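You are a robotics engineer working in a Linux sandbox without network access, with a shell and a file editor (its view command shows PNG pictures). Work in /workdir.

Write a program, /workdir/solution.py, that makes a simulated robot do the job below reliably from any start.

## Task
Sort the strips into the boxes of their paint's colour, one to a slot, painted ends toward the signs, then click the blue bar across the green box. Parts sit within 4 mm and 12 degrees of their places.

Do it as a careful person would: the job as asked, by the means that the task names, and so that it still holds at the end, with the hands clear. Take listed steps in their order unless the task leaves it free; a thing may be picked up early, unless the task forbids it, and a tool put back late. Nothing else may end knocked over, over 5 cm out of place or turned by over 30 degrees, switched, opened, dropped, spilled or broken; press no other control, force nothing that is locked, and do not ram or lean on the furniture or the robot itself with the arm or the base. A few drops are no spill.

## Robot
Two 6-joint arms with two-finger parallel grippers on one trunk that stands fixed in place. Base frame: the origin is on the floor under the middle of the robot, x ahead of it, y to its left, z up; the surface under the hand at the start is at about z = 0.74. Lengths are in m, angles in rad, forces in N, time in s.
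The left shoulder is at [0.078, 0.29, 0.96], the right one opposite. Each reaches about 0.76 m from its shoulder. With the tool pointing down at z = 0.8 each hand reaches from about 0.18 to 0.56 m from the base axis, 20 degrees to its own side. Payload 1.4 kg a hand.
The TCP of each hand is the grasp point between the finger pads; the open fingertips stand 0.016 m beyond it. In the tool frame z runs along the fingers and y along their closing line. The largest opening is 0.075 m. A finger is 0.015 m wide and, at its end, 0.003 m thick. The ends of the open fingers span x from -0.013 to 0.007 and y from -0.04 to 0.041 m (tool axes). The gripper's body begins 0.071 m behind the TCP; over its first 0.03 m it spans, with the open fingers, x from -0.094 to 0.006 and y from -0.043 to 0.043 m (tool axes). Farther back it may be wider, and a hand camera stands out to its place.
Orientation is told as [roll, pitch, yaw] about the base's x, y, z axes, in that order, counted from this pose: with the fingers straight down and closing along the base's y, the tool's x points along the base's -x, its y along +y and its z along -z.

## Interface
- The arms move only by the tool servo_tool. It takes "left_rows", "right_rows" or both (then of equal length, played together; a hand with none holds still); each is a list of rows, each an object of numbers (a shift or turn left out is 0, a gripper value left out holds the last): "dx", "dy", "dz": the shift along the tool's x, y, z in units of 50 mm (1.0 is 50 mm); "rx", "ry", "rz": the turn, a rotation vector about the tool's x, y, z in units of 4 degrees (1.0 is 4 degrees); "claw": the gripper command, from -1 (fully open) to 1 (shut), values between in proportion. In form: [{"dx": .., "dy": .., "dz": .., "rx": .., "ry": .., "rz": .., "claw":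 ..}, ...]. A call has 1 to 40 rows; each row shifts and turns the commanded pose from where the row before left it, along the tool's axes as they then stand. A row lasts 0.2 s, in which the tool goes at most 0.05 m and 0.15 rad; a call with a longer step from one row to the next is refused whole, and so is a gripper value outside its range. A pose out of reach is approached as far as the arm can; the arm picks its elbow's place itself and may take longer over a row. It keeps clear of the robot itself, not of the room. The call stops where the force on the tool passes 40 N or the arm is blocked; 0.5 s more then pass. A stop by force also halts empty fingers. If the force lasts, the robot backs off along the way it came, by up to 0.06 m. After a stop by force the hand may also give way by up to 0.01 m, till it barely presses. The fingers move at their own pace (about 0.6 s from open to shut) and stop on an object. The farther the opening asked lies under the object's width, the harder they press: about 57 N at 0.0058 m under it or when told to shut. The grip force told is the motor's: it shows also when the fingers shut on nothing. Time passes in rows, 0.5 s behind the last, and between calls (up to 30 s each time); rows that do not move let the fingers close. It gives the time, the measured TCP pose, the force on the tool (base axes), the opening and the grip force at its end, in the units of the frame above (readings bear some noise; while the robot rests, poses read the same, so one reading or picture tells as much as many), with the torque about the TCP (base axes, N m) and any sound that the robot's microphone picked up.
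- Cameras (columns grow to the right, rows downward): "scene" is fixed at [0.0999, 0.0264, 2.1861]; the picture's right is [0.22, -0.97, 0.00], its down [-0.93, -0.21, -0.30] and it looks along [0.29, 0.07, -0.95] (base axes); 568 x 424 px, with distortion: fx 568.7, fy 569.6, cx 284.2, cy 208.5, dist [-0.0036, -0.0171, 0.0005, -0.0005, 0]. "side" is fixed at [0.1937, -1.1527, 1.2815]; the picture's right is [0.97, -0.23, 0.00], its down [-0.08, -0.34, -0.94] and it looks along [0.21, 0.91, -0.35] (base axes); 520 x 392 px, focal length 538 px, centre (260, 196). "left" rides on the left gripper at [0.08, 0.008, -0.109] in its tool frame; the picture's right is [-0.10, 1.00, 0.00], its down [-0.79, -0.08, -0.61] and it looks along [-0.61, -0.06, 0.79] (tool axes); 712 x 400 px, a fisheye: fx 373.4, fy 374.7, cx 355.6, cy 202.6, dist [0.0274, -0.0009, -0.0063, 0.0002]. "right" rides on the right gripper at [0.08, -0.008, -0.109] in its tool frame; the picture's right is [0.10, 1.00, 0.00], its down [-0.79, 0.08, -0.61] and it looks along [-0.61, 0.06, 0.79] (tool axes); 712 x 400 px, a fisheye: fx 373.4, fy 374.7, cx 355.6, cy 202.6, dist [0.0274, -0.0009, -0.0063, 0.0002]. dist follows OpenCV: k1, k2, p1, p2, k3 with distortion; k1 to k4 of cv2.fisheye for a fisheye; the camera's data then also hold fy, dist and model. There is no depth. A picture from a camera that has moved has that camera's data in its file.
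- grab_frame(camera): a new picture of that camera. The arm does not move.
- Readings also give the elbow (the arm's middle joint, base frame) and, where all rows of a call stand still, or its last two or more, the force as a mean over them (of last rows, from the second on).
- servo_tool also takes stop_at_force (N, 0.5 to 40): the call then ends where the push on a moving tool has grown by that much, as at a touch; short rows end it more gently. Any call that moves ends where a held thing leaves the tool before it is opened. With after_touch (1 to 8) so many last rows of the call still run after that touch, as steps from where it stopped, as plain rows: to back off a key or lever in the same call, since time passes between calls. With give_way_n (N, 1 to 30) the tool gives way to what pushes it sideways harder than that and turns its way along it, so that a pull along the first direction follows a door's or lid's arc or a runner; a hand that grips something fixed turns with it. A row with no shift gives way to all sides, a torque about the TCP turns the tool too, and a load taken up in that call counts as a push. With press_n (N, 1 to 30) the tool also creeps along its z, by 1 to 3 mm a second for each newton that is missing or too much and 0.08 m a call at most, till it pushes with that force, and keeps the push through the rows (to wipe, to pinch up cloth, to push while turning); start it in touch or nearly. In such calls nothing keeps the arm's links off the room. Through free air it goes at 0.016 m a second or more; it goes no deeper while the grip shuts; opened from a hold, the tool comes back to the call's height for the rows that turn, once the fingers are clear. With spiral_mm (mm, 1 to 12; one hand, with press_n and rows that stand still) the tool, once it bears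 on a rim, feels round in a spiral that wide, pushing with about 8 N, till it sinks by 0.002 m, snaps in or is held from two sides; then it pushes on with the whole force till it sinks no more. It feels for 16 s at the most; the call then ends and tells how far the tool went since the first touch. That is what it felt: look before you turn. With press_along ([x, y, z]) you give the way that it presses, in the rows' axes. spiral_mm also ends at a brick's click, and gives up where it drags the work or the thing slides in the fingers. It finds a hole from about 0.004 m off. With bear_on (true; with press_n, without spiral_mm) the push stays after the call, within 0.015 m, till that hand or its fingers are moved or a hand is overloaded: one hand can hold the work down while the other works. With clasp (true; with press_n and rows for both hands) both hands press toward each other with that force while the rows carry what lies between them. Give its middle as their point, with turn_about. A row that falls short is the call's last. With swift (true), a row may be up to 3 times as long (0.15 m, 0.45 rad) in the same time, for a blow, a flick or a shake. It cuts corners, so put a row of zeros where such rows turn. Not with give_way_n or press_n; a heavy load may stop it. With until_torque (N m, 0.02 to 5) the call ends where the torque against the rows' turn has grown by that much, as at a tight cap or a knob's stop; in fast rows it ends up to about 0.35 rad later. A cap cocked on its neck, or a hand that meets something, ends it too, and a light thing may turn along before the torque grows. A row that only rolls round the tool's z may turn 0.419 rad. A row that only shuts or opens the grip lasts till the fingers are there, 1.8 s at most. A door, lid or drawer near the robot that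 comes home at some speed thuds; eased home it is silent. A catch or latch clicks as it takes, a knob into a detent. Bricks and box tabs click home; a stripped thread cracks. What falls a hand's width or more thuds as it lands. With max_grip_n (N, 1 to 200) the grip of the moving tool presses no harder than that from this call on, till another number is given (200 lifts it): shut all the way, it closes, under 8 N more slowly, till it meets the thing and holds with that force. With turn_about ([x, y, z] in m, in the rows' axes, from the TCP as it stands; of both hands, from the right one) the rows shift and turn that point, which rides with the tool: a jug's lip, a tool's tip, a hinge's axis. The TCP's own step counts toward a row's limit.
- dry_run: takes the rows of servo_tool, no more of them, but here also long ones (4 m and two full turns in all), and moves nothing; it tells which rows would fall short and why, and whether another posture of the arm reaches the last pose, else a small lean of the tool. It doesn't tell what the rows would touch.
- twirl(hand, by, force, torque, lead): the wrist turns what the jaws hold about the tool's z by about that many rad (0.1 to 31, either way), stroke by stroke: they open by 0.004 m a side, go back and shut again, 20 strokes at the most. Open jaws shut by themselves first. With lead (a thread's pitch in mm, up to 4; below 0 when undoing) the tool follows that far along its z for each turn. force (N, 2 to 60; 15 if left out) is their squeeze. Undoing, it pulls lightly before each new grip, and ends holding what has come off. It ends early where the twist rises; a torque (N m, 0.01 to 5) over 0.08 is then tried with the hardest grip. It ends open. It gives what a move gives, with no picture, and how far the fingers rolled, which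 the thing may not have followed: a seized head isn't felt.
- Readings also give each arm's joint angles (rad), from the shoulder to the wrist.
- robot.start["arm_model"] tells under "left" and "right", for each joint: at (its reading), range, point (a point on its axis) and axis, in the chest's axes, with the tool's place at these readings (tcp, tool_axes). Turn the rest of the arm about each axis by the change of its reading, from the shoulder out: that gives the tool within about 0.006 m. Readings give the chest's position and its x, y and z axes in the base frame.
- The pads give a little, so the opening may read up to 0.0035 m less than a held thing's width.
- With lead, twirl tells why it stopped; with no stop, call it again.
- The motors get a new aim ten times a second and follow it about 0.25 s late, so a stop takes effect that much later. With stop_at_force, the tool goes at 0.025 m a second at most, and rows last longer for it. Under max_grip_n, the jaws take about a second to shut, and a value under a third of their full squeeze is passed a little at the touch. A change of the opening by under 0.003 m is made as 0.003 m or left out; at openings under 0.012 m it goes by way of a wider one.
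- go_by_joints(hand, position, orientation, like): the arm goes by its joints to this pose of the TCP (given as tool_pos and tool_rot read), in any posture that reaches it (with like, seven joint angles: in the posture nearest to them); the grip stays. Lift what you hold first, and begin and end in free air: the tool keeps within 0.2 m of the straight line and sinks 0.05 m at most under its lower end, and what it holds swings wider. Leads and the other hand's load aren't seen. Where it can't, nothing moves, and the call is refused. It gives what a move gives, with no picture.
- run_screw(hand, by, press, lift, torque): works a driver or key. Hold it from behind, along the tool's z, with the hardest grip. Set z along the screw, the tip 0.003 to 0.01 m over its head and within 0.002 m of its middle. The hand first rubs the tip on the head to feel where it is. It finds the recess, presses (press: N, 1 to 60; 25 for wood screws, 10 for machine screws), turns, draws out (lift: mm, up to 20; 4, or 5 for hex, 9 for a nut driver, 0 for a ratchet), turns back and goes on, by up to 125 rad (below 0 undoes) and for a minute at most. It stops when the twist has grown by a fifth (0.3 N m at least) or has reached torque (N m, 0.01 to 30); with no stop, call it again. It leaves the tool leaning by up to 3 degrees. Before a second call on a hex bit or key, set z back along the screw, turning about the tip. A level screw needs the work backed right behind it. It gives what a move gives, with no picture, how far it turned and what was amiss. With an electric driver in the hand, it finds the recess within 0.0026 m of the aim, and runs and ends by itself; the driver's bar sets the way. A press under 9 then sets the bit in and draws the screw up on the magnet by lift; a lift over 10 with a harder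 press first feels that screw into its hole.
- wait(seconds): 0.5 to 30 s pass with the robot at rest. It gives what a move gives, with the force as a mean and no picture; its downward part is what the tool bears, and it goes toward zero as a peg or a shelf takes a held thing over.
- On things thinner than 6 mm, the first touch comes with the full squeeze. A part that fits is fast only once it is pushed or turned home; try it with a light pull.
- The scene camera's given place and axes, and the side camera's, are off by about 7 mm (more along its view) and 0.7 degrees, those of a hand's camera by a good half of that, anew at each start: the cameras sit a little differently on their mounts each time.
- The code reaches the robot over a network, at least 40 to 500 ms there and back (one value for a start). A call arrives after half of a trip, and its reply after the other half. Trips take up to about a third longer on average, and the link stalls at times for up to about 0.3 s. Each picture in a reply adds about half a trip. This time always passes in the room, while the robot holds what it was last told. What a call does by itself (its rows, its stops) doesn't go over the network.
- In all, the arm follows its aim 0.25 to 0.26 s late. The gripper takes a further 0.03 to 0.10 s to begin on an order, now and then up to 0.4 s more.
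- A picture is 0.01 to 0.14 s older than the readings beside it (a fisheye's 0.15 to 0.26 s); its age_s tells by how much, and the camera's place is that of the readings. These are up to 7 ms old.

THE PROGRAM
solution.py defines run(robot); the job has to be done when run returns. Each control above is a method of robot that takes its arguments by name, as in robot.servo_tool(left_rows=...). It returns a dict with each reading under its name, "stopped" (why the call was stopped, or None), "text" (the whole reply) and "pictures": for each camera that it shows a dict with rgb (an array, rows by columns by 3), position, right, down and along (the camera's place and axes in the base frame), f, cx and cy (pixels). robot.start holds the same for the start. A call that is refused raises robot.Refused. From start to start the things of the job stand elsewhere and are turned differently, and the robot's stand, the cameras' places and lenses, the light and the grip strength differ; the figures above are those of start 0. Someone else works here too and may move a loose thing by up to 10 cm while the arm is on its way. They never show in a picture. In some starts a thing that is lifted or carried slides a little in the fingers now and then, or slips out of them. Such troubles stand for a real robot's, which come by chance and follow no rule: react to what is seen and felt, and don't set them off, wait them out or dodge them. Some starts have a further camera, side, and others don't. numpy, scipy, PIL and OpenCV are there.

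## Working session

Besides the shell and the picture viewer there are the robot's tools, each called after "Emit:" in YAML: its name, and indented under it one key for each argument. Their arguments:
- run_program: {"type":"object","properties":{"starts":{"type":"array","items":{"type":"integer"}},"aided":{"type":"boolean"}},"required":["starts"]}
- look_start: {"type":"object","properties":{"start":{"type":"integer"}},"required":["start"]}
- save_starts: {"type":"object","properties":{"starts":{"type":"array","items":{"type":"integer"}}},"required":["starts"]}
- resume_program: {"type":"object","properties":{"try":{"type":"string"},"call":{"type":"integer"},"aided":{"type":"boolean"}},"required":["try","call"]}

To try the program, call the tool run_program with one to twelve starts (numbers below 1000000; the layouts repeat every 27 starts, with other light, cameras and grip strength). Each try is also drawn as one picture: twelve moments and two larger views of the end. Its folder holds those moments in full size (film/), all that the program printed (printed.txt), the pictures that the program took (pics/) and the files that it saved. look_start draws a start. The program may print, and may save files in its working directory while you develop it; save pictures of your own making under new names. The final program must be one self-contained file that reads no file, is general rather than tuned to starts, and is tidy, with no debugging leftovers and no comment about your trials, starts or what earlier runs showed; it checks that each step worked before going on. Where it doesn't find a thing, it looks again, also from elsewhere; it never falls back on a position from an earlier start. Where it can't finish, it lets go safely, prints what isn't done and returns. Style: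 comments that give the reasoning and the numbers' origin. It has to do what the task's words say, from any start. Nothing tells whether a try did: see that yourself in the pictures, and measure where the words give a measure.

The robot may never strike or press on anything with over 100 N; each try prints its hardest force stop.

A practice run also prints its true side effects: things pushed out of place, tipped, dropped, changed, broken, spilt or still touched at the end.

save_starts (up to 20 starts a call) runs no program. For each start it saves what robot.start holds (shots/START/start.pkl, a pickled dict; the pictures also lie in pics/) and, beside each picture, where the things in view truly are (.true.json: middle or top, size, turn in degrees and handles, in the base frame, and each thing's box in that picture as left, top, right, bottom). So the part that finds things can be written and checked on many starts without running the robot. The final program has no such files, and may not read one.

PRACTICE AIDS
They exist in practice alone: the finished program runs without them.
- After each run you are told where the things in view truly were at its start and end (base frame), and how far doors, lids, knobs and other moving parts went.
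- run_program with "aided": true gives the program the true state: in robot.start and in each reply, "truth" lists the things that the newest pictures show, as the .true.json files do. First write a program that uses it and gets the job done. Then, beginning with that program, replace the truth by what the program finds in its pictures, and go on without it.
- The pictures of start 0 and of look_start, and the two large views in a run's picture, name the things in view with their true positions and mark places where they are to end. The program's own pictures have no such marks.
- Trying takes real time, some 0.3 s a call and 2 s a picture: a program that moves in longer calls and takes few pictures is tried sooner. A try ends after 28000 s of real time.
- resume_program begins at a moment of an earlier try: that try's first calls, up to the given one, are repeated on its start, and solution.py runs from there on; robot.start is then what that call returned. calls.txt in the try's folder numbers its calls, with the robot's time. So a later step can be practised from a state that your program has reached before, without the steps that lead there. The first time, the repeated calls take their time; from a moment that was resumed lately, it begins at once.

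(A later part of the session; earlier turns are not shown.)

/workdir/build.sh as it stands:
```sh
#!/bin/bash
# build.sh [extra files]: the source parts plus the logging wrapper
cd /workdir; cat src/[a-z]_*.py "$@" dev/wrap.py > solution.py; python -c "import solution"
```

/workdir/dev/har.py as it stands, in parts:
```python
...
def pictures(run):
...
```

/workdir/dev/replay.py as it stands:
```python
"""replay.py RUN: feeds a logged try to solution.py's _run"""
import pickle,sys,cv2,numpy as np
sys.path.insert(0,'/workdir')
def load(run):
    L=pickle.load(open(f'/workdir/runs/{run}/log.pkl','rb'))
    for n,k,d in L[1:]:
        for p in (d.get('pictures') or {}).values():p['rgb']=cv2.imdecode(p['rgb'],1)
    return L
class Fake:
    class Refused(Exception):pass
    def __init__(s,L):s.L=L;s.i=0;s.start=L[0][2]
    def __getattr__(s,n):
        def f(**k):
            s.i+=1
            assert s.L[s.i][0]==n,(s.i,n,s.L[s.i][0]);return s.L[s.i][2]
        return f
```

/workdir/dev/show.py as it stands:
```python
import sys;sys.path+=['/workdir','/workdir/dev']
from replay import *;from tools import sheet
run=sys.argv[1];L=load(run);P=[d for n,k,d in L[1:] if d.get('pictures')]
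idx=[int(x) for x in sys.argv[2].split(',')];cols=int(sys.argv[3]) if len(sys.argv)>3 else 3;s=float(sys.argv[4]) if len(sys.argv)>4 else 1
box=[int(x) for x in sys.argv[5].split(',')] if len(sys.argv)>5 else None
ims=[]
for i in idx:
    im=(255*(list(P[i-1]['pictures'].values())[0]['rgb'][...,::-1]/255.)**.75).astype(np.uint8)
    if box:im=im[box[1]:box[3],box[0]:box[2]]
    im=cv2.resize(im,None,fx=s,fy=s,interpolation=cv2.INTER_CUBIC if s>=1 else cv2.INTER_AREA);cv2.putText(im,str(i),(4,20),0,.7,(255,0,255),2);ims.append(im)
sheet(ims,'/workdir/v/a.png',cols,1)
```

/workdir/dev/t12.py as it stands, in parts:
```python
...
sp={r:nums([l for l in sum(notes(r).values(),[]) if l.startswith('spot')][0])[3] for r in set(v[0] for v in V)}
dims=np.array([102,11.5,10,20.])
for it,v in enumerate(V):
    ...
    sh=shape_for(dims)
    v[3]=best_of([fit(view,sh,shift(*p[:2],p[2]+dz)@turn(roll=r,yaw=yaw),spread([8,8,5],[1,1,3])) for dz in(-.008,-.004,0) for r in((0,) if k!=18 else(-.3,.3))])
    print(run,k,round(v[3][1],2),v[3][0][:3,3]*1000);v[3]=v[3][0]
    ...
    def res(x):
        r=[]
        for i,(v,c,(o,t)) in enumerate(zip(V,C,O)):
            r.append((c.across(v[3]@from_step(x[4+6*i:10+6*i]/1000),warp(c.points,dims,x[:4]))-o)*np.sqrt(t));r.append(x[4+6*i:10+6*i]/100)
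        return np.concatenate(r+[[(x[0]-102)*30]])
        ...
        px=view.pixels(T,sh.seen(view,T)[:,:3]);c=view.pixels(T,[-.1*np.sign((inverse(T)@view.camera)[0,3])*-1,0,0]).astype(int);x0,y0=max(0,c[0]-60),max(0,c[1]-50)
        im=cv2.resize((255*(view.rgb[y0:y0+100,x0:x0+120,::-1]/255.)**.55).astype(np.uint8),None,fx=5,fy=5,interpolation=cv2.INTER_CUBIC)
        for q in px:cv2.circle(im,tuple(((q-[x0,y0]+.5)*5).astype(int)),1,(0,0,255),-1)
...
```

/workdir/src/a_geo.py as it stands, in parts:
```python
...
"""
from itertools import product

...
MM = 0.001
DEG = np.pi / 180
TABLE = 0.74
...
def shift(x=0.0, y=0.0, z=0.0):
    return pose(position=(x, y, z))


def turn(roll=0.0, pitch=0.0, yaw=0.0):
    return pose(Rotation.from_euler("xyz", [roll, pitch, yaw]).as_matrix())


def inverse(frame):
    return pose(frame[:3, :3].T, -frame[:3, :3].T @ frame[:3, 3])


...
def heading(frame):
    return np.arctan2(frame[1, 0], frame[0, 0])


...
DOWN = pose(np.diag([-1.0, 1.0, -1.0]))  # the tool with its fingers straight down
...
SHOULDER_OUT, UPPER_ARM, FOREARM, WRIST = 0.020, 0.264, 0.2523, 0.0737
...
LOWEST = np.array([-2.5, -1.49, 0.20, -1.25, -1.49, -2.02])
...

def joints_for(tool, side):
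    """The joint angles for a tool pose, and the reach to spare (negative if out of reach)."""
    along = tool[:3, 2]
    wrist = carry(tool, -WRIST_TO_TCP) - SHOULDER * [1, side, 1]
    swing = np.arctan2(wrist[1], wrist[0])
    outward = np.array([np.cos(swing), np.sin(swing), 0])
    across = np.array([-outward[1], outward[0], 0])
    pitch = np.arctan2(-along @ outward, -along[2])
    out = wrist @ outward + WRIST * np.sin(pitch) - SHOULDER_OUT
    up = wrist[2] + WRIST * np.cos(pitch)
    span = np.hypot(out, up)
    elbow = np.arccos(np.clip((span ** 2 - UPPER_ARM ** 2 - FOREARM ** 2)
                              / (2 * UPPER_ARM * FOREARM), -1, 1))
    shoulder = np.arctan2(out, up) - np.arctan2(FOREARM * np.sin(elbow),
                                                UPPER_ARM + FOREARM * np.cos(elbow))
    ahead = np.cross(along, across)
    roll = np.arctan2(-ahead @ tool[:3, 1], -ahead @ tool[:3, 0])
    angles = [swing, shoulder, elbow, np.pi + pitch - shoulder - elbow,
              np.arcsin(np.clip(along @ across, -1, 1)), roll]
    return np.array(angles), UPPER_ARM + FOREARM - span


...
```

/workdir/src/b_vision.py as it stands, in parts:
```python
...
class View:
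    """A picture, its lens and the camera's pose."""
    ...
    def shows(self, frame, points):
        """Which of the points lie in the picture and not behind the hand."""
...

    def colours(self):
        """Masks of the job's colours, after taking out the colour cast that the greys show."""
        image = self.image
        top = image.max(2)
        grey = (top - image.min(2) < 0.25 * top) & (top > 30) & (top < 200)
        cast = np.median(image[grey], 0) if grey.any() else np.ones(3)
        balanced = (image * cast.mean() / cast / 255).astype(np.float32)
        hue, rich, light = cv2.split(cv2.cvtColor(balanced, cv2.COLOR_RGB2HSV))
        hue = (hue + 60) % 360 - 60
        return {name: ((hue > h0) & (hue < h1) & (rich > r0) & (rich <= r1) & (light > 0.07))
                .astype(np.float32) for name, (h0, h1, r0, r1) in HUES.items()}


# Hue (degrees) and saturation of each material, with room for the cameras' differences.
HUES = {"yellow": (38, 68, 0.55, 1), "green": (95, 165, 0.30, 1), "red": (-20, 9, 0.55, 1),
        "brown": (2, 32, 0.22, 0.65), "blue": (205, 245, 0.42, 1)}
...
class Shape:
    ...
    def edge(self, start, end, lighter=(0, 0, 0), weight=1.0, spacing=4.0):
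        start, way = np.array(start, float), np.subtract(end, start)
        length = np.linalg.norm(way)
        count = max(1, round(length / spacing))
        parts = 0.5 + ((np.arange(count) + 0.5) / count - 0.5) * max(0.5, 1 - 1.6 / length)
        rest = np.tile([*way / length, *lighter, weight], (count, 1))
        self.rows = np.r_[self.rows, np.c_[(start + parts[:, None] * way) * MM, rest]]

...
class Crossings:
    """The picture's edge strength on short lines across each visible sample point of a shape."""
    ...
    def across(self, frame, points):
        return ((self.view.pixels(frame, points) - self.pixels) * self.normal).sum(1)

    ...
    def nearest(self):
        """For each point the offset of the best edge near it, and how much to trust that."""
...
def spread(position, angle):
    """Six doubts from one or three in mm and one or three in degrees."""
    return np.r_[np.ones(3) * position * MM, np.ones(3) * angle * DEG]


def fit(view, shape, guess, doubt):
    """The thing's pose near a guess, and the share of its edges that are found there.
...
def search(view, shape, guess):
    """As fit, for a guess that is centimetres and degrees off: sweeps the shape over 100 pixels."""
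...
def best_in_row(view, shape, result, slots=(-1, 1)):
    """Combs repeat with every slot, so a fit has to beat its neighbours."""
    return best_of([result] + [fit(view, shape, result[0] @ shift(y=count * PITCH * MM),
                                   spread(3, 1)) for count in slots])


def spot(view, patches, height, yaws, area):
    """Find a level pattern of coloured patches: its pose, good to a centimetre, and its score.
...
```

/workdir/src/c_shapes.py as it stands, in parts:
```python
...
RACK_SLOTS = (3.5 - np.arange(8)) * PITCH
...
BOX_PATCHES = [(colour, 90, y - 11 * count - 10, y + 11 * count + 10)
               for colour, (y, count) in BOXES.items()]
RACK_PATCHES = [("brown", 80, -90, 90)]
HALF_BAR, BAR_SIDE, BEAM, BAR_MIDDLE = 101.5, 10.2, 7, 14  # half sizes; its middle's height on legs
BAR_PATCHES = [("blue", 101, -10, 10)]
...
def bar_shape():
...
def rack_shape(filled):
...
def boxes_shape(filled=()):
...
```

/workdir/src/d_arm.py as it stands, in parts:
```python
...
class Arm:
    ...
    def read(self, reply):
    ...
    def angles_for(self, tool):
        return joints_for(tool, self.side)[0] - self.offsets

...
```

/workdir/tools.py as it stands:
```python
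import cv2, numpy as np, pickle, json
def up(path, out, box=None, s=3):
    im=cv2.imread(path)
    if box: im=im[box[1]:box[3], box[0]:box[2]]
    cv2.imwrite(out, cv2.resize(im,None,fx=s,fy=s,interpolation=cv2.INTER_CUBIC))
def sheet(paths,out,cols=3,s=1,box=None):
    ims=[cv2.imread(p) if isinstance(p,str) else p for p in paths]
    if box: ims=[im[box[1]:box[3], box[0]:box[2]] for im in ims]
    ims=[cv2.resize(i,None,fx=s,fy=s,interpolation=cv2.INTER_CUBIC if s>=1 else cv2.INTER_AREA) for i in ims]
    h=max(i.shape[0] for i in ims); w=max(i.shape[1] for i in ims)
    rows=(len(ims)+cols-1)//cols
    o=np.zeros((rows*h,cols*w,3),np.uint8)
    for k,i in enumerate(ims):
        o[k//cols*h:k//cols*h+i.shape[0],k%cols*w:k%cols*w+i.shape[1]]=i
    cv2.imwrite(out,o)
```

View /workdir/v/a.png

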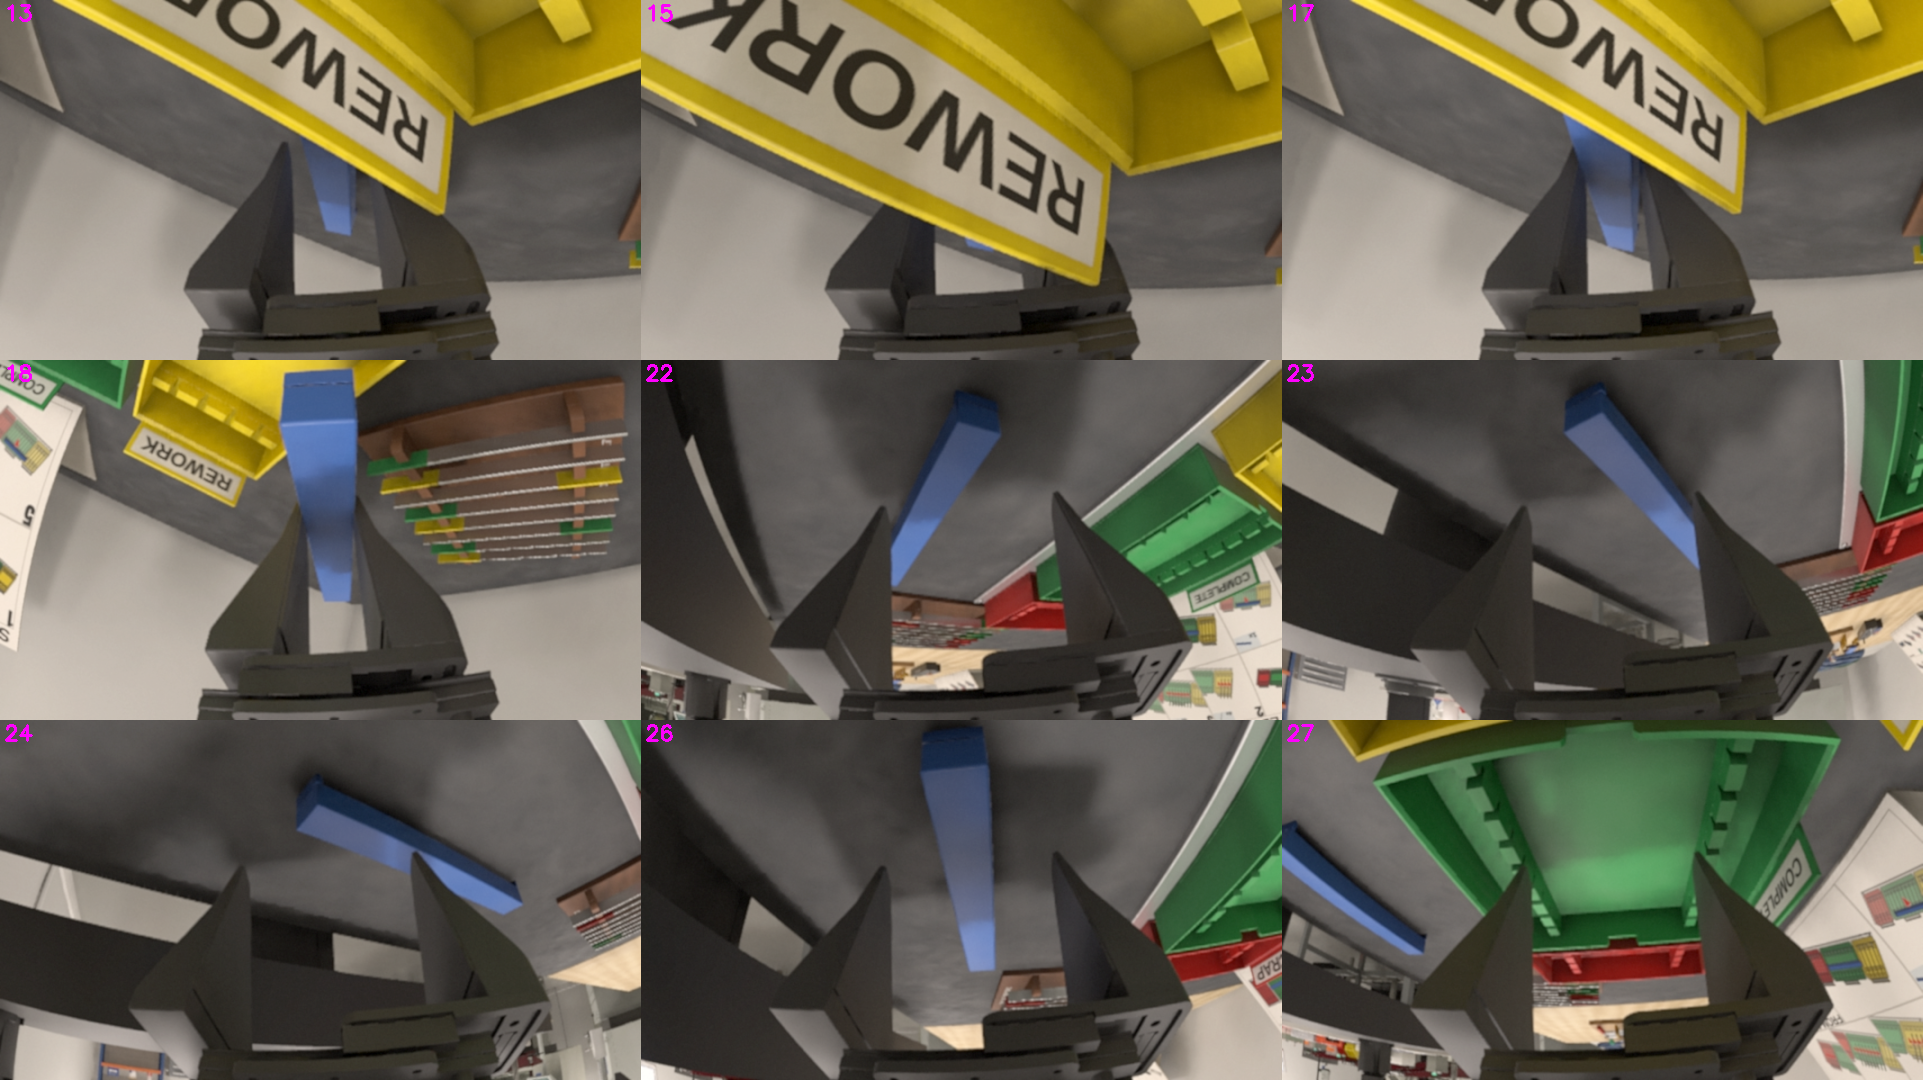

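```bash
cd /workdir/dev; sed -i "s/        else:\$/        elif n!='dry_run':/" har.py; python t12.py
```

```text
010_start0 18 0.72 [504.5421 293.4171 838.1815]
010_start0 21 0.77 [282.4275  -5.8781 752.9254]
010_start0 22 0.89 [288.2423  -7.7904 747.6956]
010_start0 23 0.86 [276.3222  -9.3614 746.0042]
010_start0 24 0.8 [282.8364   0.0139 757.4176]
010_start0 25 0.8 [282.0311 -22.2783 750.2098]
010_start0 26 0.73 [283.0756  -6.2111 753.1453]
010_start5 11 0.97 [749.754  465.9113 743.5602]
010_start5 13 0.75 [745.9975 468.4119 746.739 ]
010_start5 15 0.71 [747.1241 464.8521 747.5958]
010_start23 11 0.87 [750.1782 165.584  751.9153]
010_start23 14 0.83 [750.4618 167.2006 752.0627]
010_start10 11 0.8 [701.164   -6.6376 747.3227]
010_start10 14 0.8 [701.0209  -5.9072 748.6823]
[102.      10.8619  10.0757  18.2073]
[102.      10.6424  10.5626  17.26  ]
[102.      10.5696  10.7847  16.9208]
[102.      10.5351  10.8857  16.9304]
[102.      10.5078  10.9777  16.9764]
[102.      10.5017  11.0092  16.9663]
010_start0 18 0.88 [499.9752 290.5017 841.061 ] [  12.2873 -223.4799]
010_start0 21 0.93 [283.4583   2.5866 759.4737] [-5.4749 -6.9816]
010_start0 22 0.84 [284.7988  -0.788  754.9454] [-5.4074 78.8391]
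010_start0 23 0.85 [280.8383  -5.3977 754.3892] [ 42.0061 -79.1318]
010_start0 24 0.87 [283.6922   1.569  757.9509] [  1.0192 -11.65  ]
010_start0 25 0.88 [283.1869   0.7907 759.5558] [-11.1336 -18.9376]
010_start0 26 0.94 [283.0392   0.3035 757.0529] [  0.5541 -10.0433]
010_start5 11 0.91 [743.8416 471.5184 746.5166] [   4.9797 -142.3499]
010_start5 13 0.74 [742.4032 470.3784 749.689 ] [  18.1161 -127.6145]
010_start5 15 0.67 [742.1317 469.8415 749.927 ] [  10.9245 -126.5817]
010_start23 11 0.93 [748.2154 172.7968 754.0656] [  3.9081 -16.2785]
010_start23 14 0.86 [748.1097 171.3508 754.31  ] [  8.4843 -14.0041]
010_start10 11 0.8 [699.4392 -14.097  750.8049] [ 11.1894 -81.7594]
010_start10 14 0.82 [699.5798 -14.9644 751.8273] [  9.9407 -35.5741]
```

View /workdir/v/a.png

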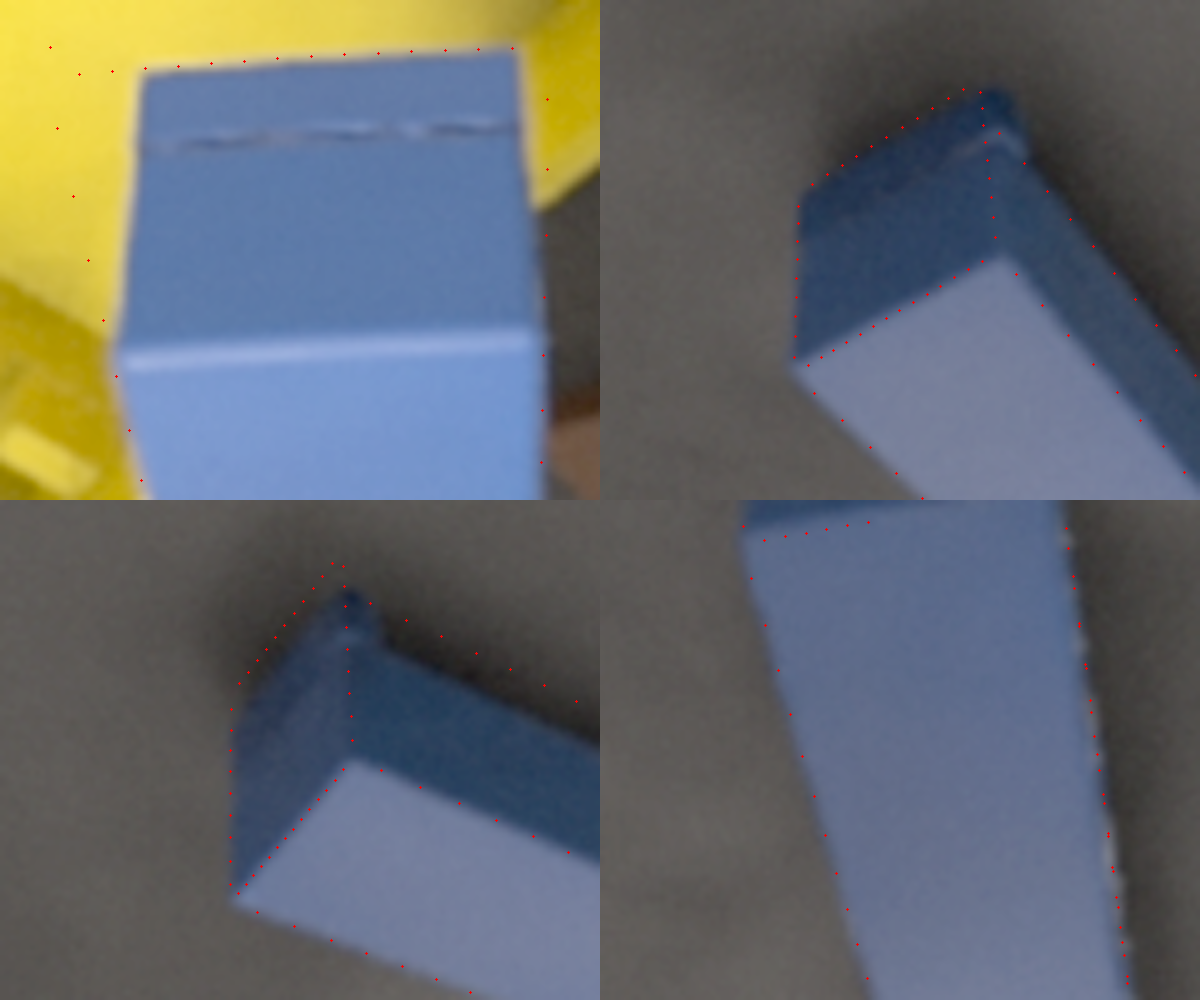

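```bash
cd /workdir; cat > dev/t13.py <<'E'
from har import *
import glob,os
sys.path.insert(0,'/workdir');from tools import sheet
def shape_for(d):
    S.HALF_BAR,S.BAR_SIDE,S.BEAM,S.BAR_MIDDLE=d;return S.bar_shape()
dims=np.array([103,10.8,9.5,17.]);V=[]
if not os.path.exists('bar_views.pkl'):
  for run in sorted(glob.glob('/workdir/runs/009*')+glob.glob('/workdir/runs/010*')):
    run=os.path.basename(run)
    for k,a,look,N,d in pictures(run):
        if k>9:break
        if k<8:continue
        v=look();tr=[t for t in d['truth'] if t['centre'][1]>.15]
        if len(tr)<8:continue
        c=np.mean([t['centre'] for t in tr],0);y=(tr[0]['yaw']+90+90)%180-90
        rack,sh=search(v,rack_shape(RACK_SLOTS),shift(c[0],c[1],TABLE)@turn(yaw=y*DEG))
        if sh<.93:continue
        v.camera=shift(*rack[:2,3],TABLE)@turn(yaw=heading(rack))@inverse(rack)@v.camera
        bar,sc=spot(v,BAR_PATCHES,20,np.arange(0,180,2)*DEG,(.45,.95,0,.8))
        bar,sh=fit(v,shape_for(dims),bar@shift(z=dims[3]*MM),spread([15,6,.05],[.05,.05,3]))
        ends=v.shows(bar,np.array([[-.103,0,.01],[.103,0,.01]]))
        print(run,k,round(sc,2),round(sh,2),ends)
        if sh>.7 and sc>.2:V.append([run,k,v,bar])
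  pickle.dump(V,open('bar_views.pkl','wb'))
V=pickle.load(open('bar_views.pkl','rb'))
def warp(P,d0,d):
    z=(np.interp(P[:,2]/MM,[-d0[3],-d0[2],d0[2]],[-d[3],-d[2],d[2]])+d[3]-d0[3])*MM
    return np.c_[P[:,0]*d[0]/d0[0],P[:,1]*d[1]/d0[1],z]
for it,reach in enumerate((4,3,2,2)):
    sh=shape_for(dims);C=[Crossings(v[2],sh,v[3],reach) for v in V];O=[c.nearest() for c in C]
    st=lambda x,i:shift(*x[4+4*i:7+4*i]/1000)@turn(yaw=x[7+4*i]/1000)
    def res(x):
        r=[]
        for i,(v,c,(o,t)) in enumerate(zip(V,C,O)):
            r.append((c.across(v[3]@st(x,i),warp(c.points,dims,x[:4]))-o)*np.sqrt(t));r.append(x[4+4*i:8+4*i]/[100,100,.5,100])
        return np.concatenate(r)
    x=least_squares(res,np.r_[dims,np.zeros(4*len(V))],loss='cauchy',f_scale=.7).x
    for i,v in enumerate(V):v[3]=v[3]@st(x,i);v[3][2,3]=TABLE+x[3]*MM
    dims=x[:4];print(dims)
E
cd dev; python t13.py
```

```text
009_start100 8 0.32 0.34 [ True  True]
009_start100 9 0.36 0.21 [ True  True]
009_start101 8 0.01 0.56 [ True  True]
009_start101 9 0.01 0.61 [False  True]
009_start104 8 0.12 0.26 [ True False]
009_start104 9 0.02 0.55 [ True False]
009_start105 8 0.0 0.0 [False  True]
009_start105 9 0.0 0.28 [ True  True]
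009_start106 8 0.0 0.06 [ True  True]
009_start106 9 0.0 0.05 [False  True]
009_start109 8 0.25 0.57 [False  True]
009_start109 9 0.0 0.11 [ True  True]
009_start112 8 0.27 0.23 [ True  True]
009_start112 9 0.21 0.27 [ True  True]
009_start116 8 0.22 0.15 [False  True]
009_start116 9 0.23 0.29 [ True  True]
009_start120 8 0.38 0.77 [ True False]
009_start120 9 0.68 0.62 [ True False]
009_start122 8 0.15 0.31 [ True False]
009_start122 9 0.56 0.44 [ True False]
010_start0 8 0.0 0.07 [ True False]
010_start0 9 0.0 0.01 [ True  True]
010_start10 8 0.19 0.5 [ True False]
010_start10 9 0.17 0.31 [False  True]
010_start23 8 0.23 0.24 [ True  True]
010_start23 9 0.02 0.57 [ True False]
010_start5 8 0.07 0.75 [False False]
010_start5 9 0.01 0.27 [ True False]
[100.2457  10.4714   7.7557  20.0953]
[100.177   10.4677   7.7743  20.0197]
[100.1672  10.4639   7.7811  20.0078]
[100.1936  10.4635   7.7831  20.0041]
```

```bash
cd /workdir; python - <<'E'
p='src/b_vision.py';s=open(p).read()
a=s.index('    def colours(self):');b=s.index('# Hue (degrees)')
s=s[:a]+'''    def balanced(self):
        """The image without the colour cast that its greys show."""
        top = self.image.max(2)
        grey = (top - self.image.min(2) < 0.25 * top) & (top > 30) & (top < 200)
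        cast = np.median(self.image[grey], 0) if grey.any() else np.ones(3)
        return (self.image * cast.mean() / cast).astype(np.float32)

    def colours(self):
        """Masks of the job's colours."""
        hue, rich, light = cv2.split(cv2.cvtColor(self.balanced() / 255, cv2.COLOR_RGB2HSV))
        hue = (hue + 60) % 360 - 60
        return {name: ((hue > h0) & (hue < h1) & (rich > r0) & (rich <= r1) & (light > 0.07))
                .astype(np.float32) for name, (h0, h1, r0, r1) in HUES.items()}

    def only_blue(self):
        """This view with all else blacked out, so that the bar's shadow makes no edge."""
        image, view = self.balanced(), copy(self)
        blueness = (image[..., 2] - image[..., :2].max(2)) / (image[..., 2] + 20)
        view.image = image * np.clip((blueness - 0.07) / 0.13, 0, 1)[..., None]
        return view


'''+s[b:]
open(p,'w').write(s)
p='src/a_geo.py';s=open(p).read()
s=s.replace('from itertools','from copy import copy\nfrom itertools');open(p,'w').write(s)
p='dev/t12.py';s=open(p).read()
s=s.replace("v=look();","v=look().only_blue();").replace("dims=np.array([102,11.5,10,20.])","dims=np.array([102,10.7,8.5,18.])").replace("shift(*p[:2],p[2]+dz)","shift(*p[:2],.758+dz+(k==18)*.085)").replace("(-.008,-.004,0)","(-.004,0,.004)").replace("spread([8,8,5],[1,1,3])","spread([10,10,3],[.5,1,3])").replace("r.append(x[4+6*i:10+6*i]/100)","r.append(x[4+6*i:10+6*i]/[100,100,100,5,30,100])").replace("view.rgb[","view.image[").replace("(-.3,.3)","(-.314,.314)")
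open(p,'w').write(s)
E
./build.sh dev/t_bar.py; cd dev; python t12.py
```

```text
010_start0 18 0.77 [499.5181 290.7158 844.5837]
010_start0 21 0.99 [284.0061  24.1476 767.3534]
010_start0 22 0.84 [281.1045   0.4423 764.5181]
010_start0 23 0.89 [284.4955  -1.4107 763.0051]
010_start0 24 0.87 [283.4286   1.3101 760.6618]
010_start0 25 1.0 [283.7082  21.099  766.2765]
010_start0 26 0.82 [283.2471   0.624  760.245 ]
010_start5 11 0.99 [723.57   490.4127 758.3944]
010_start5 13 0.94 [722.7845 495.9658 758.5222]
010_start5 15 0.8 [722.8583 494.6548 757.7122]
010_start23 11 0.94 [748.0816 174.6974 757.209 ]
010_start23 14 0.89 [748.6716 170.6283 756.5873]
010_start10 11 0.85 [696.4438 -21.6391 758.4028]
010_start10 14 0.73 [698.0404 -21.3234 757.6835]
[102.      11.1247   8.547   16.3222]
[102.      11.1348   8.5239  16.1417]
[102.      11.1431   8.504   16.1718]
[102.      11.1472   8.4904  16.1971]
[102.      11.1486   8.4736  16.2097]
[102.      11.1525   8.4598  16.2255]
010_start0 18 0.82 [501.7378 292.2916 842.3923] [  26.1427 -229.7697]
010_start0 21 0.98 [283.5505  15.6911 763.1875] [ 46.5171 -11.4279]
010_start0 22 0.95 [283.5176  -0.8001 759.5044] [14.1562 -3.0017]
010_start0 23 0.95 [281.7852  -2.3401 757.9455] [16.2606 13.2401]
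010_start0 24 0.95 [281.7031  -0.2226 758.978 ] [ 17.4153 -18.1521]
010_start0 25 1.0 [283.2253  13.2789 762.3152] [ 48.1386 -19.6022]
010_start0 26 1.0 [283.0102  -2.4391 757.9494] [16.9378 -1.7297]
010_start5 11 0.99 [728.7027 485.7771 755.6602] [-12.2091 -17.6889]
010_start5 13 0.9 [727.4607 490.77   756.1583] [-22.9213 -15.1063]
010_start5 15 0.79 [725.0535 493.4032 756.0954] [-27.9858 -11.8784]
010_start23 11 0.98 [750.5101 164.4096 754.1352] [  2.3177 -15.8893]
010_start23 14 0.94 [749.9597 168.733  755.0337] [ -5.7872 -12.6145]
010_start10 11 0.95 [697.8863 -16.8628 755.6678] [11.3834  0.3711]
010_start10 14 0.84 [699.3831 -14.6746 754.81  ] [ 16.0963 -18.5057]
```

View /workdir/v/a.png

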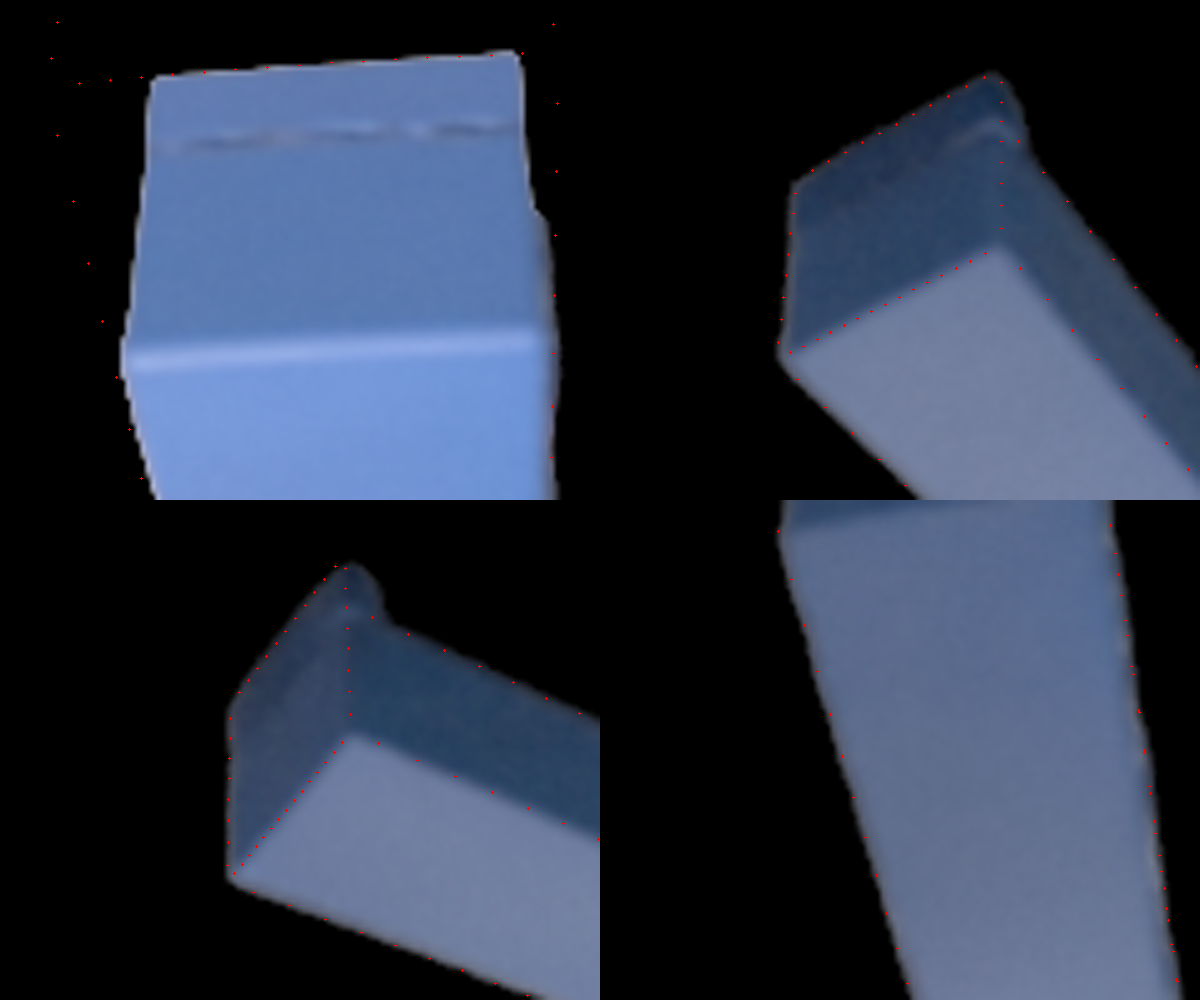

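```bash
cd /workdir; python dev/show.py 010_start5 15,16,18 3 0.8; cp v/a.png v/p1.png; python dev/show.py 010_start23 14,15,16 3 0.8; cp v/a.png v/p2.png; python dev/show.py 010_start10 14,15,16 3 0.8; python -c "
from tools import sheet
sheet(['v/p1.png','v/p2.png','v/a.png'],'v/a.png',1)"; for s in 5 23 10; do grep press runs/010_start$s/notes.txt | cut -c1-70 | head -20 | awk '{printf "%s>%s/%s ", $4,$5,$NF}'; echo; done; grep -A25 STOP runs/010_start10/notes.txt | head -3
```

```text
2.0>-7.66/-0.7] 3.5>-4.43/1.2] 5.0>-6.26/-0.1] 6.5>-6.1/0.9] 8.0>-6.02/] 9.5>-10.89/1.7] 11.0>-12.25/1.6] 12.5>-11.91/0.7] 2.0>-0.09/5.4] 3.5>-2.04/6.1] 
2.0>-0.78/0.4] 3.5>-8.64/0.7] 5.0>-4.84/0.6] 6.5>-5.34/0.8] 8.0>-6.77/2.2] 9.5>-9.18/1.3] 11.0>-10.65/0.6] 12.5>-12.94/7.1] 2.0>-0.86/1.4] 3.5>-3.04/-0.1] 5.0>-4.73/2.1] 6.5>-4.94/1.4] 8.0>-6.14/2.7] 9.5>-6.82/7.1] 
2.0>-1.41/2.2] 3.5>-2.21/4.8] 2.0>-0.02/1.8] 3.5>-1.54/1.2] 5.0>-2.24/2.1] 6.5>-4.22/1.2] 8.0>-5.8/1.6] 9.5>-8.12/2.4] 11.0>-9.55/0.6] 12.5>-10.34/1.2] 
[20 81] STOP None time: 81.0
left_tool_pos: [0.2457, 0.4641, 0.9775]
left_tool_rot: [-0.011, 0.009, 0.017]
```

View /workdir/v/a.png

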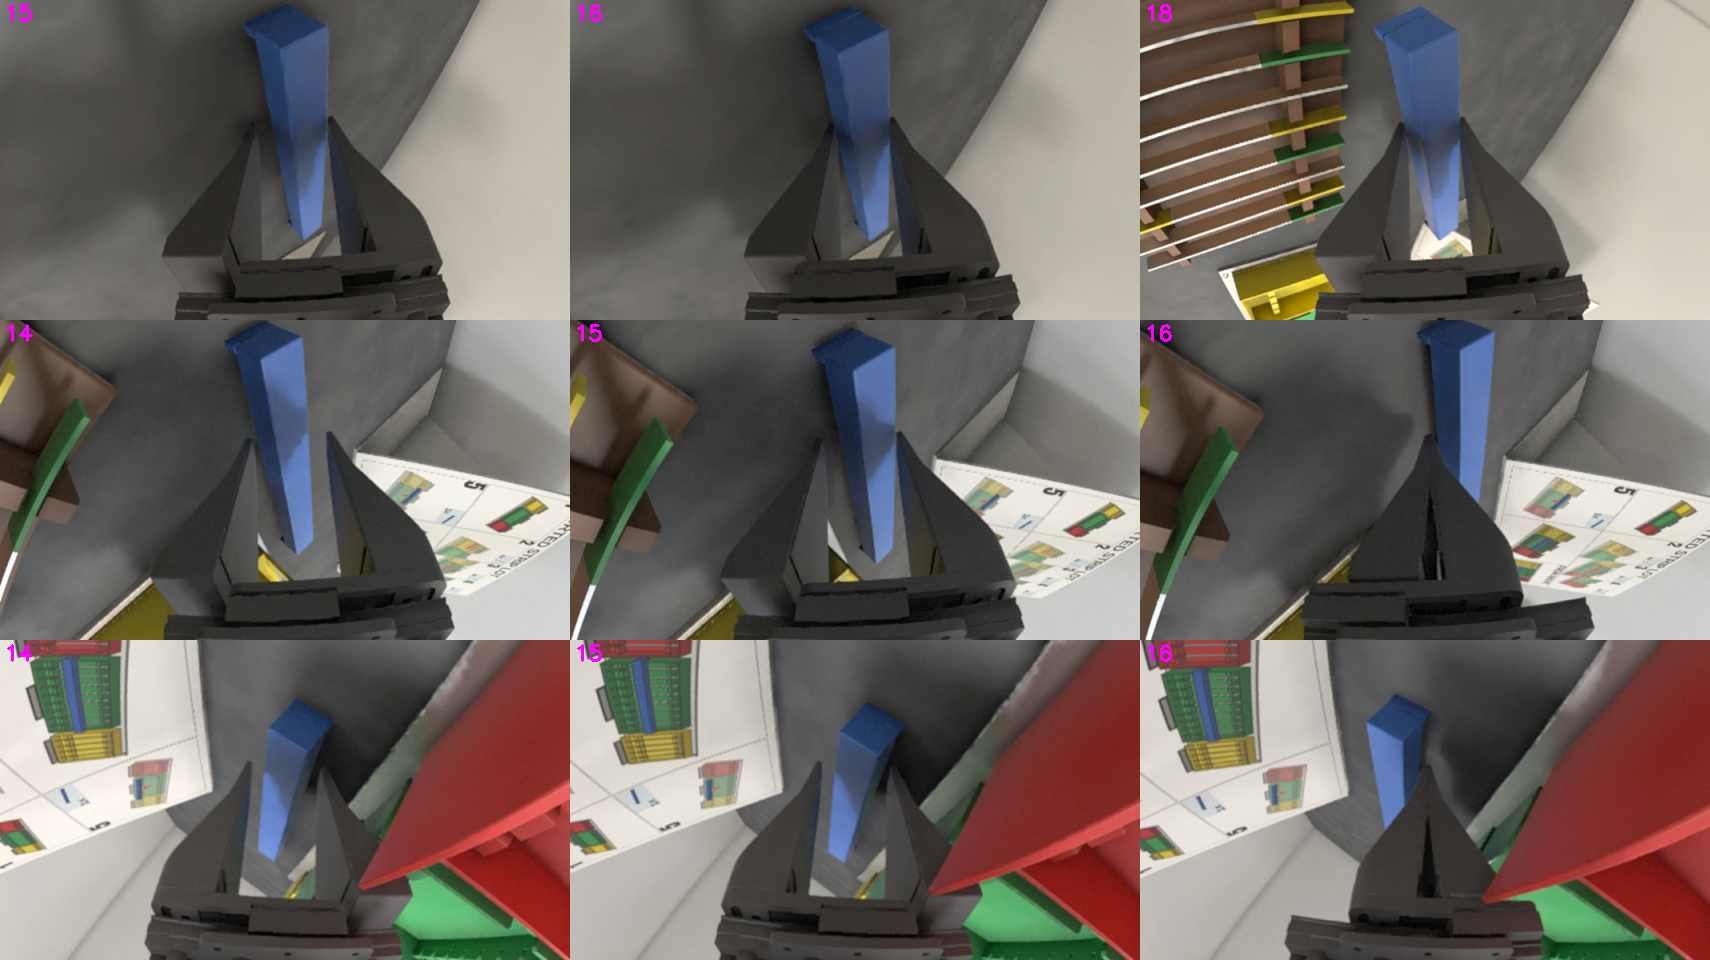

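```bash
cd /workdir; python - <<'E'
import sys;sys.path+=['dev']
from har import *
L=load('010_start5');k=0
for n,kw,d in L[1:]:
    if n=='grab_frame':k+=1
    if n=='servo_tool' and 13<=k<=18 and 'left_rows' in kw:
        T=shift(*d['left_tool_pos'])@turn(*d['left_tool_rot'])@DOWN;a,sp=joints_for(T,1)
        print(k,len(kw['left_rows']),np.round(T[:3,3]*1000,1),np.round(a,3),round(sp*1000,1),d['left_force'])
E
grep joints runs/010_start5/notes.txt
```

```text
13 3 [703.6 521.4 787.6] [ 0.333  1.341  0.395  0.699 -0.259 -1.426] 10.1 [-7.1, -2.4, 1.5]
14 2 [701.5 520.9 779.5] [ 0.333  1.343  0.42   0.678 -0.259 -1.426] 11.3 [2.8, 1.5, -0.7]
14 3 [704.4 521.3 785.4] [ 0.332  1.338  0.415  0.673 -0.258 -1.426] 11.1 [-6.4, -2.4, 1.2]
14 2 [702.4 519.5 781.3] [ 0.331  1.342  0.415  0.682 -0.259 -1.425] 11.1 [0.7, 0.3, -0.1]
14 2 [703.1 518.9 781.6] [ 0.33   1.343  0.413  0.681 -0.26  -1.425] 11.0 [-7.0, -2.0, 0.9]
14 2 [705.3 519.  781.6] [ 0.328  1.356  0.39   0.686 -0.257 -1.425] 9.8 [0.0, 0.7, 1.0]
14 2 [705.4 519.1 776.4] [ 0.327  1.361  0.404  0.665 -0.253 -1.431] 10.5 [1.8, 1.1, 1.7]
14 2 [704.4 520.3 776.2] [ 0.33   1.359  0.408  0.666 -0.255 -1.431] 10.7 [0.0, 0.1, 1.6]
14 2 [703.9 521.1 775.7] [ 0.332  1.361  0.404  0.669 -0.258 -1.429] 10.5 [-6.1, -2.4, 0.7]
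15 4 [704.9 521.6 776.4] [ 0.332  1.364  0.398  0.668 -0.257 -1.426] 10.2 [-5.8, -2.8, 2.2]
15 4 [705.  521.6 776.4] [ 0.333  1.365  0.395  0.669 -0.261 -1.426] 10.0 [-6.2, -2.7, 1.8]
16 5 [703.2 519.6 793.4] [ 0.331  1.333  0.383  0.724 -0.261 -1.422] 9.5 [6.3, 2.6, -3.1]
17 7 [668.9 506.1 794.7] [ 0.328  1.372  0.193  1.077 -0.258 -1.418] 2.4 [-4.3, -1.1, 0.2]
17 7 [485.2 509.6 795.5] [ 0.482  0.612  1.644  0.435 -0.322 -1.567] 164.6 [2.1, 1.4, -2.1]
18 21 [284.3 -29.4 796.4] [-1.212  0.48   2.048 -0.026  0.437 -0.657] 247.6 [0.9, -0.7, 6.4]
18 4 [291.3 -36.1 780.1] [-1.206  0.562  2.035 -0.122  0.443 -0.691] 244.8 [0.7, -0.8, 8.3]
18 2 [292.2 -36.1 779.9] [-1.206  0.565  2.035 -0.129  0.446 -0.696] 244.9 [-0.9, -1.2, 5.4]
18 2 [291.7 -37.  778. ] [-1.208  0.573  2.034 -0.136  0.445 -0.704] 244.7 [-0.2, 0.5, 6.1]
18 2 [292.3 -36.2 778.6] [-1.207  0.571  2.039 -0.142  0.446 -0.709] 245.7 [0.9, -2.6, 1.9]
[9 36] joints [  7.56   7.11  -1.    37.42   2.82 -14.37   1.75  14.7  -19.3   32.89   6.66  13.02  -0.4   -6.    12.75] 0.62
```

```bash
cd /workdir; python - <<'E'
p='src/c_shapes.py';s=open(p).read()
s=s.replace("HALF_BAR, BAR_SIDE, BEAM, BAR_MIDDLE = 101.5, 10.2, 7, 14","HALF_BAR, BAR_SIDE, BEAM, BAR_MIDDLE = 102, 11.1, 8.4, 16.2")
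open(p,'w').write(s)
p='src/a_geo.py';s=open(p).read()
s=s.replace('''def joints_for(tool, side):
    """The joint angles for a tool pose, and the reach to spare (negative if out of reach)."""''','''def joints_for(tool, side, least_bend=0.0):
    """The joint angles for a tool pose, and the reach to spare (negative if out of reach)."""''')
s=s.replace("/ (2 * UPPER_ARM * FOREARM), -1, 1))","/ (2 * UPPER_ARM * FOREARM), -1, np.cos(least_bend)))")
open(p,'w').write(s)
p='src/d_arm.py';s=open(p).read()
s=s.replace("return joints_for(tool, self.side)[0] - self.offsets","return joints_for(tool, self.side, LOWEST[2] + self.offsets[2] + 0.01)[0] - self.offsets")
open(p,'w').write(s)
E
./build.sh dev/t_bar.py; cat > dev/lay4.py <<'E'
from har import *
import json,glob
out={}
for k in range(27):
    d=pickle.load(open(f'../shots/{k}/start.pkl','rb'));pic=d['pictures']['scene']
    tr={}
    for f in glob.glob(f'../shots/{k}/pics/*.true.json'):
        j=json.load(open(f));j=j['things'] if isinstance(j,dict) else j
        for t in j:tr[tuple(t['centre'])]=t
    tr=list(tr.values())
    for r in glob.glob('../runs/009*')+glob.glob('../runs/010*'):
        if int(r.split('start')[1])%27==k:
            L=load(r.split('/')[-1]);D=[x[2] for x in L if x[0]=='grab_frame'][0];pic=D['pictures']['scene'];tr=D['truth'] if len(D['truth'])>=len(tr) else tr
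    v=View(pic);b,sb=spot(v,BOX_PATCHES,25,np.arange(-6,7,1)*DEG,(.2,.9,-.5,.5));A=[];B=[];R=[]
    for side in(1,-1):
        T=[t for t in tr if (t['centre'][1]-b[1,3])*side>0]
        rk,sc=spot(v,RACK_PATCHES,15,np.arange(-45,45,2)*DEG,(.2,.8,*sorted([b[1,3]+.2*side,.8*side])));rk=rk@shift(.015)
        rk,sh=best_in_row(v,rack_shape(RACK_SLOTS),fit(v,rack_shape(RACK_SLOTS),rk,spread([8,8,.1],[.1,.1,2])))
        R.append(rk)
        if len(T)==8 and sc>.4:A.append(rk[:2,3]);B.append(np.mean([t['centre'][:2] for t in T],0))
    b,shb=fit(v,boxes_shape(),b@shift(z=.0055),spread([8,8,.1],[.1,.1,1.5]))
    bar,sc=spot(v,BAR_PATCHES,18,np.arange(0,180,1)*DEG,(.2,.95,-.15,.8))
    A=np.array(A)@[1,1j];B=np.array(B)@[1,1j];m=(B[0]-B[1])/(A[0]-A[1]) if len(A)==2 else np.exp(-1j*heading(b))
    def fix(T):
        z=(T[0,3]+1j*T[1,3]-A.mean())*m+B.mean();return np.array([z.real,z.imag,heading(T)+np.angle(m)])
    out[k]=(fix(b),[fix(r) for r in R],fix(bar));print(k,len(A),np.round(abs(m),3),np.round(fix(b),3),np.round(fix(bar),3),round(sb,2),round(shb,2),round(sc,2))
pickle.dump(out,open('lay4.pkl','wb'))
E
cd dev; python lay4.py
```

```text
0 2 1.007 [0.51 0.04 0.  ] [0.708 0.285 0.714] 0.84 0.87 0.65
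1 2 0.997 [0.56  0.141 0.001] [0.795 0.367 0.667] 0.84 0.88 0.53
2 2 1.006 [ 0.509  0.04  -0.002] [0.73  0.346 1.944] 0.63 0.71 0.26
3 2 0.996 [ 0.51  -0.059  0.   ] [0.695 0.194 1.483] 0.55 0.63 0.32
4 2 0.999 [ 0.509  0.04  -0.002] [0.666 0.172 1.748] 0.76 0.83 0.46
5 2 1.006 [ 0.508  0.091 -0.006] [0.737 0.473 2.002] 0.8 0.84 0.34
6 2 0.984 [ 0.494 -0.007 -0.042] [0.74  0.311 0.634] 0.49 0.81 0.67
7 1 1.0 [0.479 0.106 0.   ] [0.767 0.37  0.012] 0.57 0.84 0.33
8 1 1.0 [0.511 0.14  0.   ] [0.634 0.515 1.466] 0.88 0.84 0.36
9 2 1.002 [ 0.51   0.09  -0.001] [0.661 0.446 1.555] 0.86 0.89 0.27
10 2 1.037 [0.561 0.001 0.009] [0.707 0.013 1.606] 0.76 0.79 0.52
11 2 0.98 [ 0.475 -0.011 -0.001] [0.596 0.296 0.813] 0.48 0.74 0.72
12 2 1.002 [ 0.559  0.088 -0.001] [0.595 0.586 0.369] 0.74 0.81 0.29
13 2 1.009 [0.492 0.039 0.042] [0.691 0.438 2.478] 0.43 0.81 0.39
14 2 1.072 [0.558 0.038 0.015] [0.776 0.472 0.046] 0.43 0.82 0.36
15 2 0.995 [ 0.51 -0.06 -0.  ] [0.726 0.212 1.051] 0.63 0.67 0.45
16 2 0.993 [ 0.494 -0.009 -0.042] [0.729 0.297 0.894] 0.38 0.8 0.7
17 2 0.976 [ 0.491 -0.056 -0.046] [0.642 0.264 1.537] 0.59 0.79 0.61
18 2 1.002 [ 0.559 -0.011 -0.003] [0.784 0.194 0.175] 0.81 0.76 0.53
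19 2 1.012 [ 0.494 -0.058 -0.041] [0.649 0.027 1.676] 0.38 0.77 0.8
20 2 0.998 [ 0.56  -0.01   0.001] [0.728 0.219 2.   ] 0.84 0.88 0.33
21 2 1.024 [ 0.497  0.08  -0.033] [0.799 0.396 0.299] 0.53 0.82 0.4
22 2 1.006 [ 0.51   0.089 -0.   ] [0.738 0.308 0.921] 0.59 0.71 0.5
23 2 0.998 [ 0.61  -0.058  0.001] [0.745 0.156 1.559] 0.81 0.8 0.43
24 2 0.998 [ 0.51  -0.01  -0.001] [0.706 0.254 0.384] 0.88 0.87 0.57
25 2 0.999 [0.56  0.089 0.   ] [0.769 0.336 0.581] 0.72 0.87 0.68
26 2 0.996 [0.51  0.088 0.002] [0.72  0.348 0.879] 0.55 0.66 0.56
```

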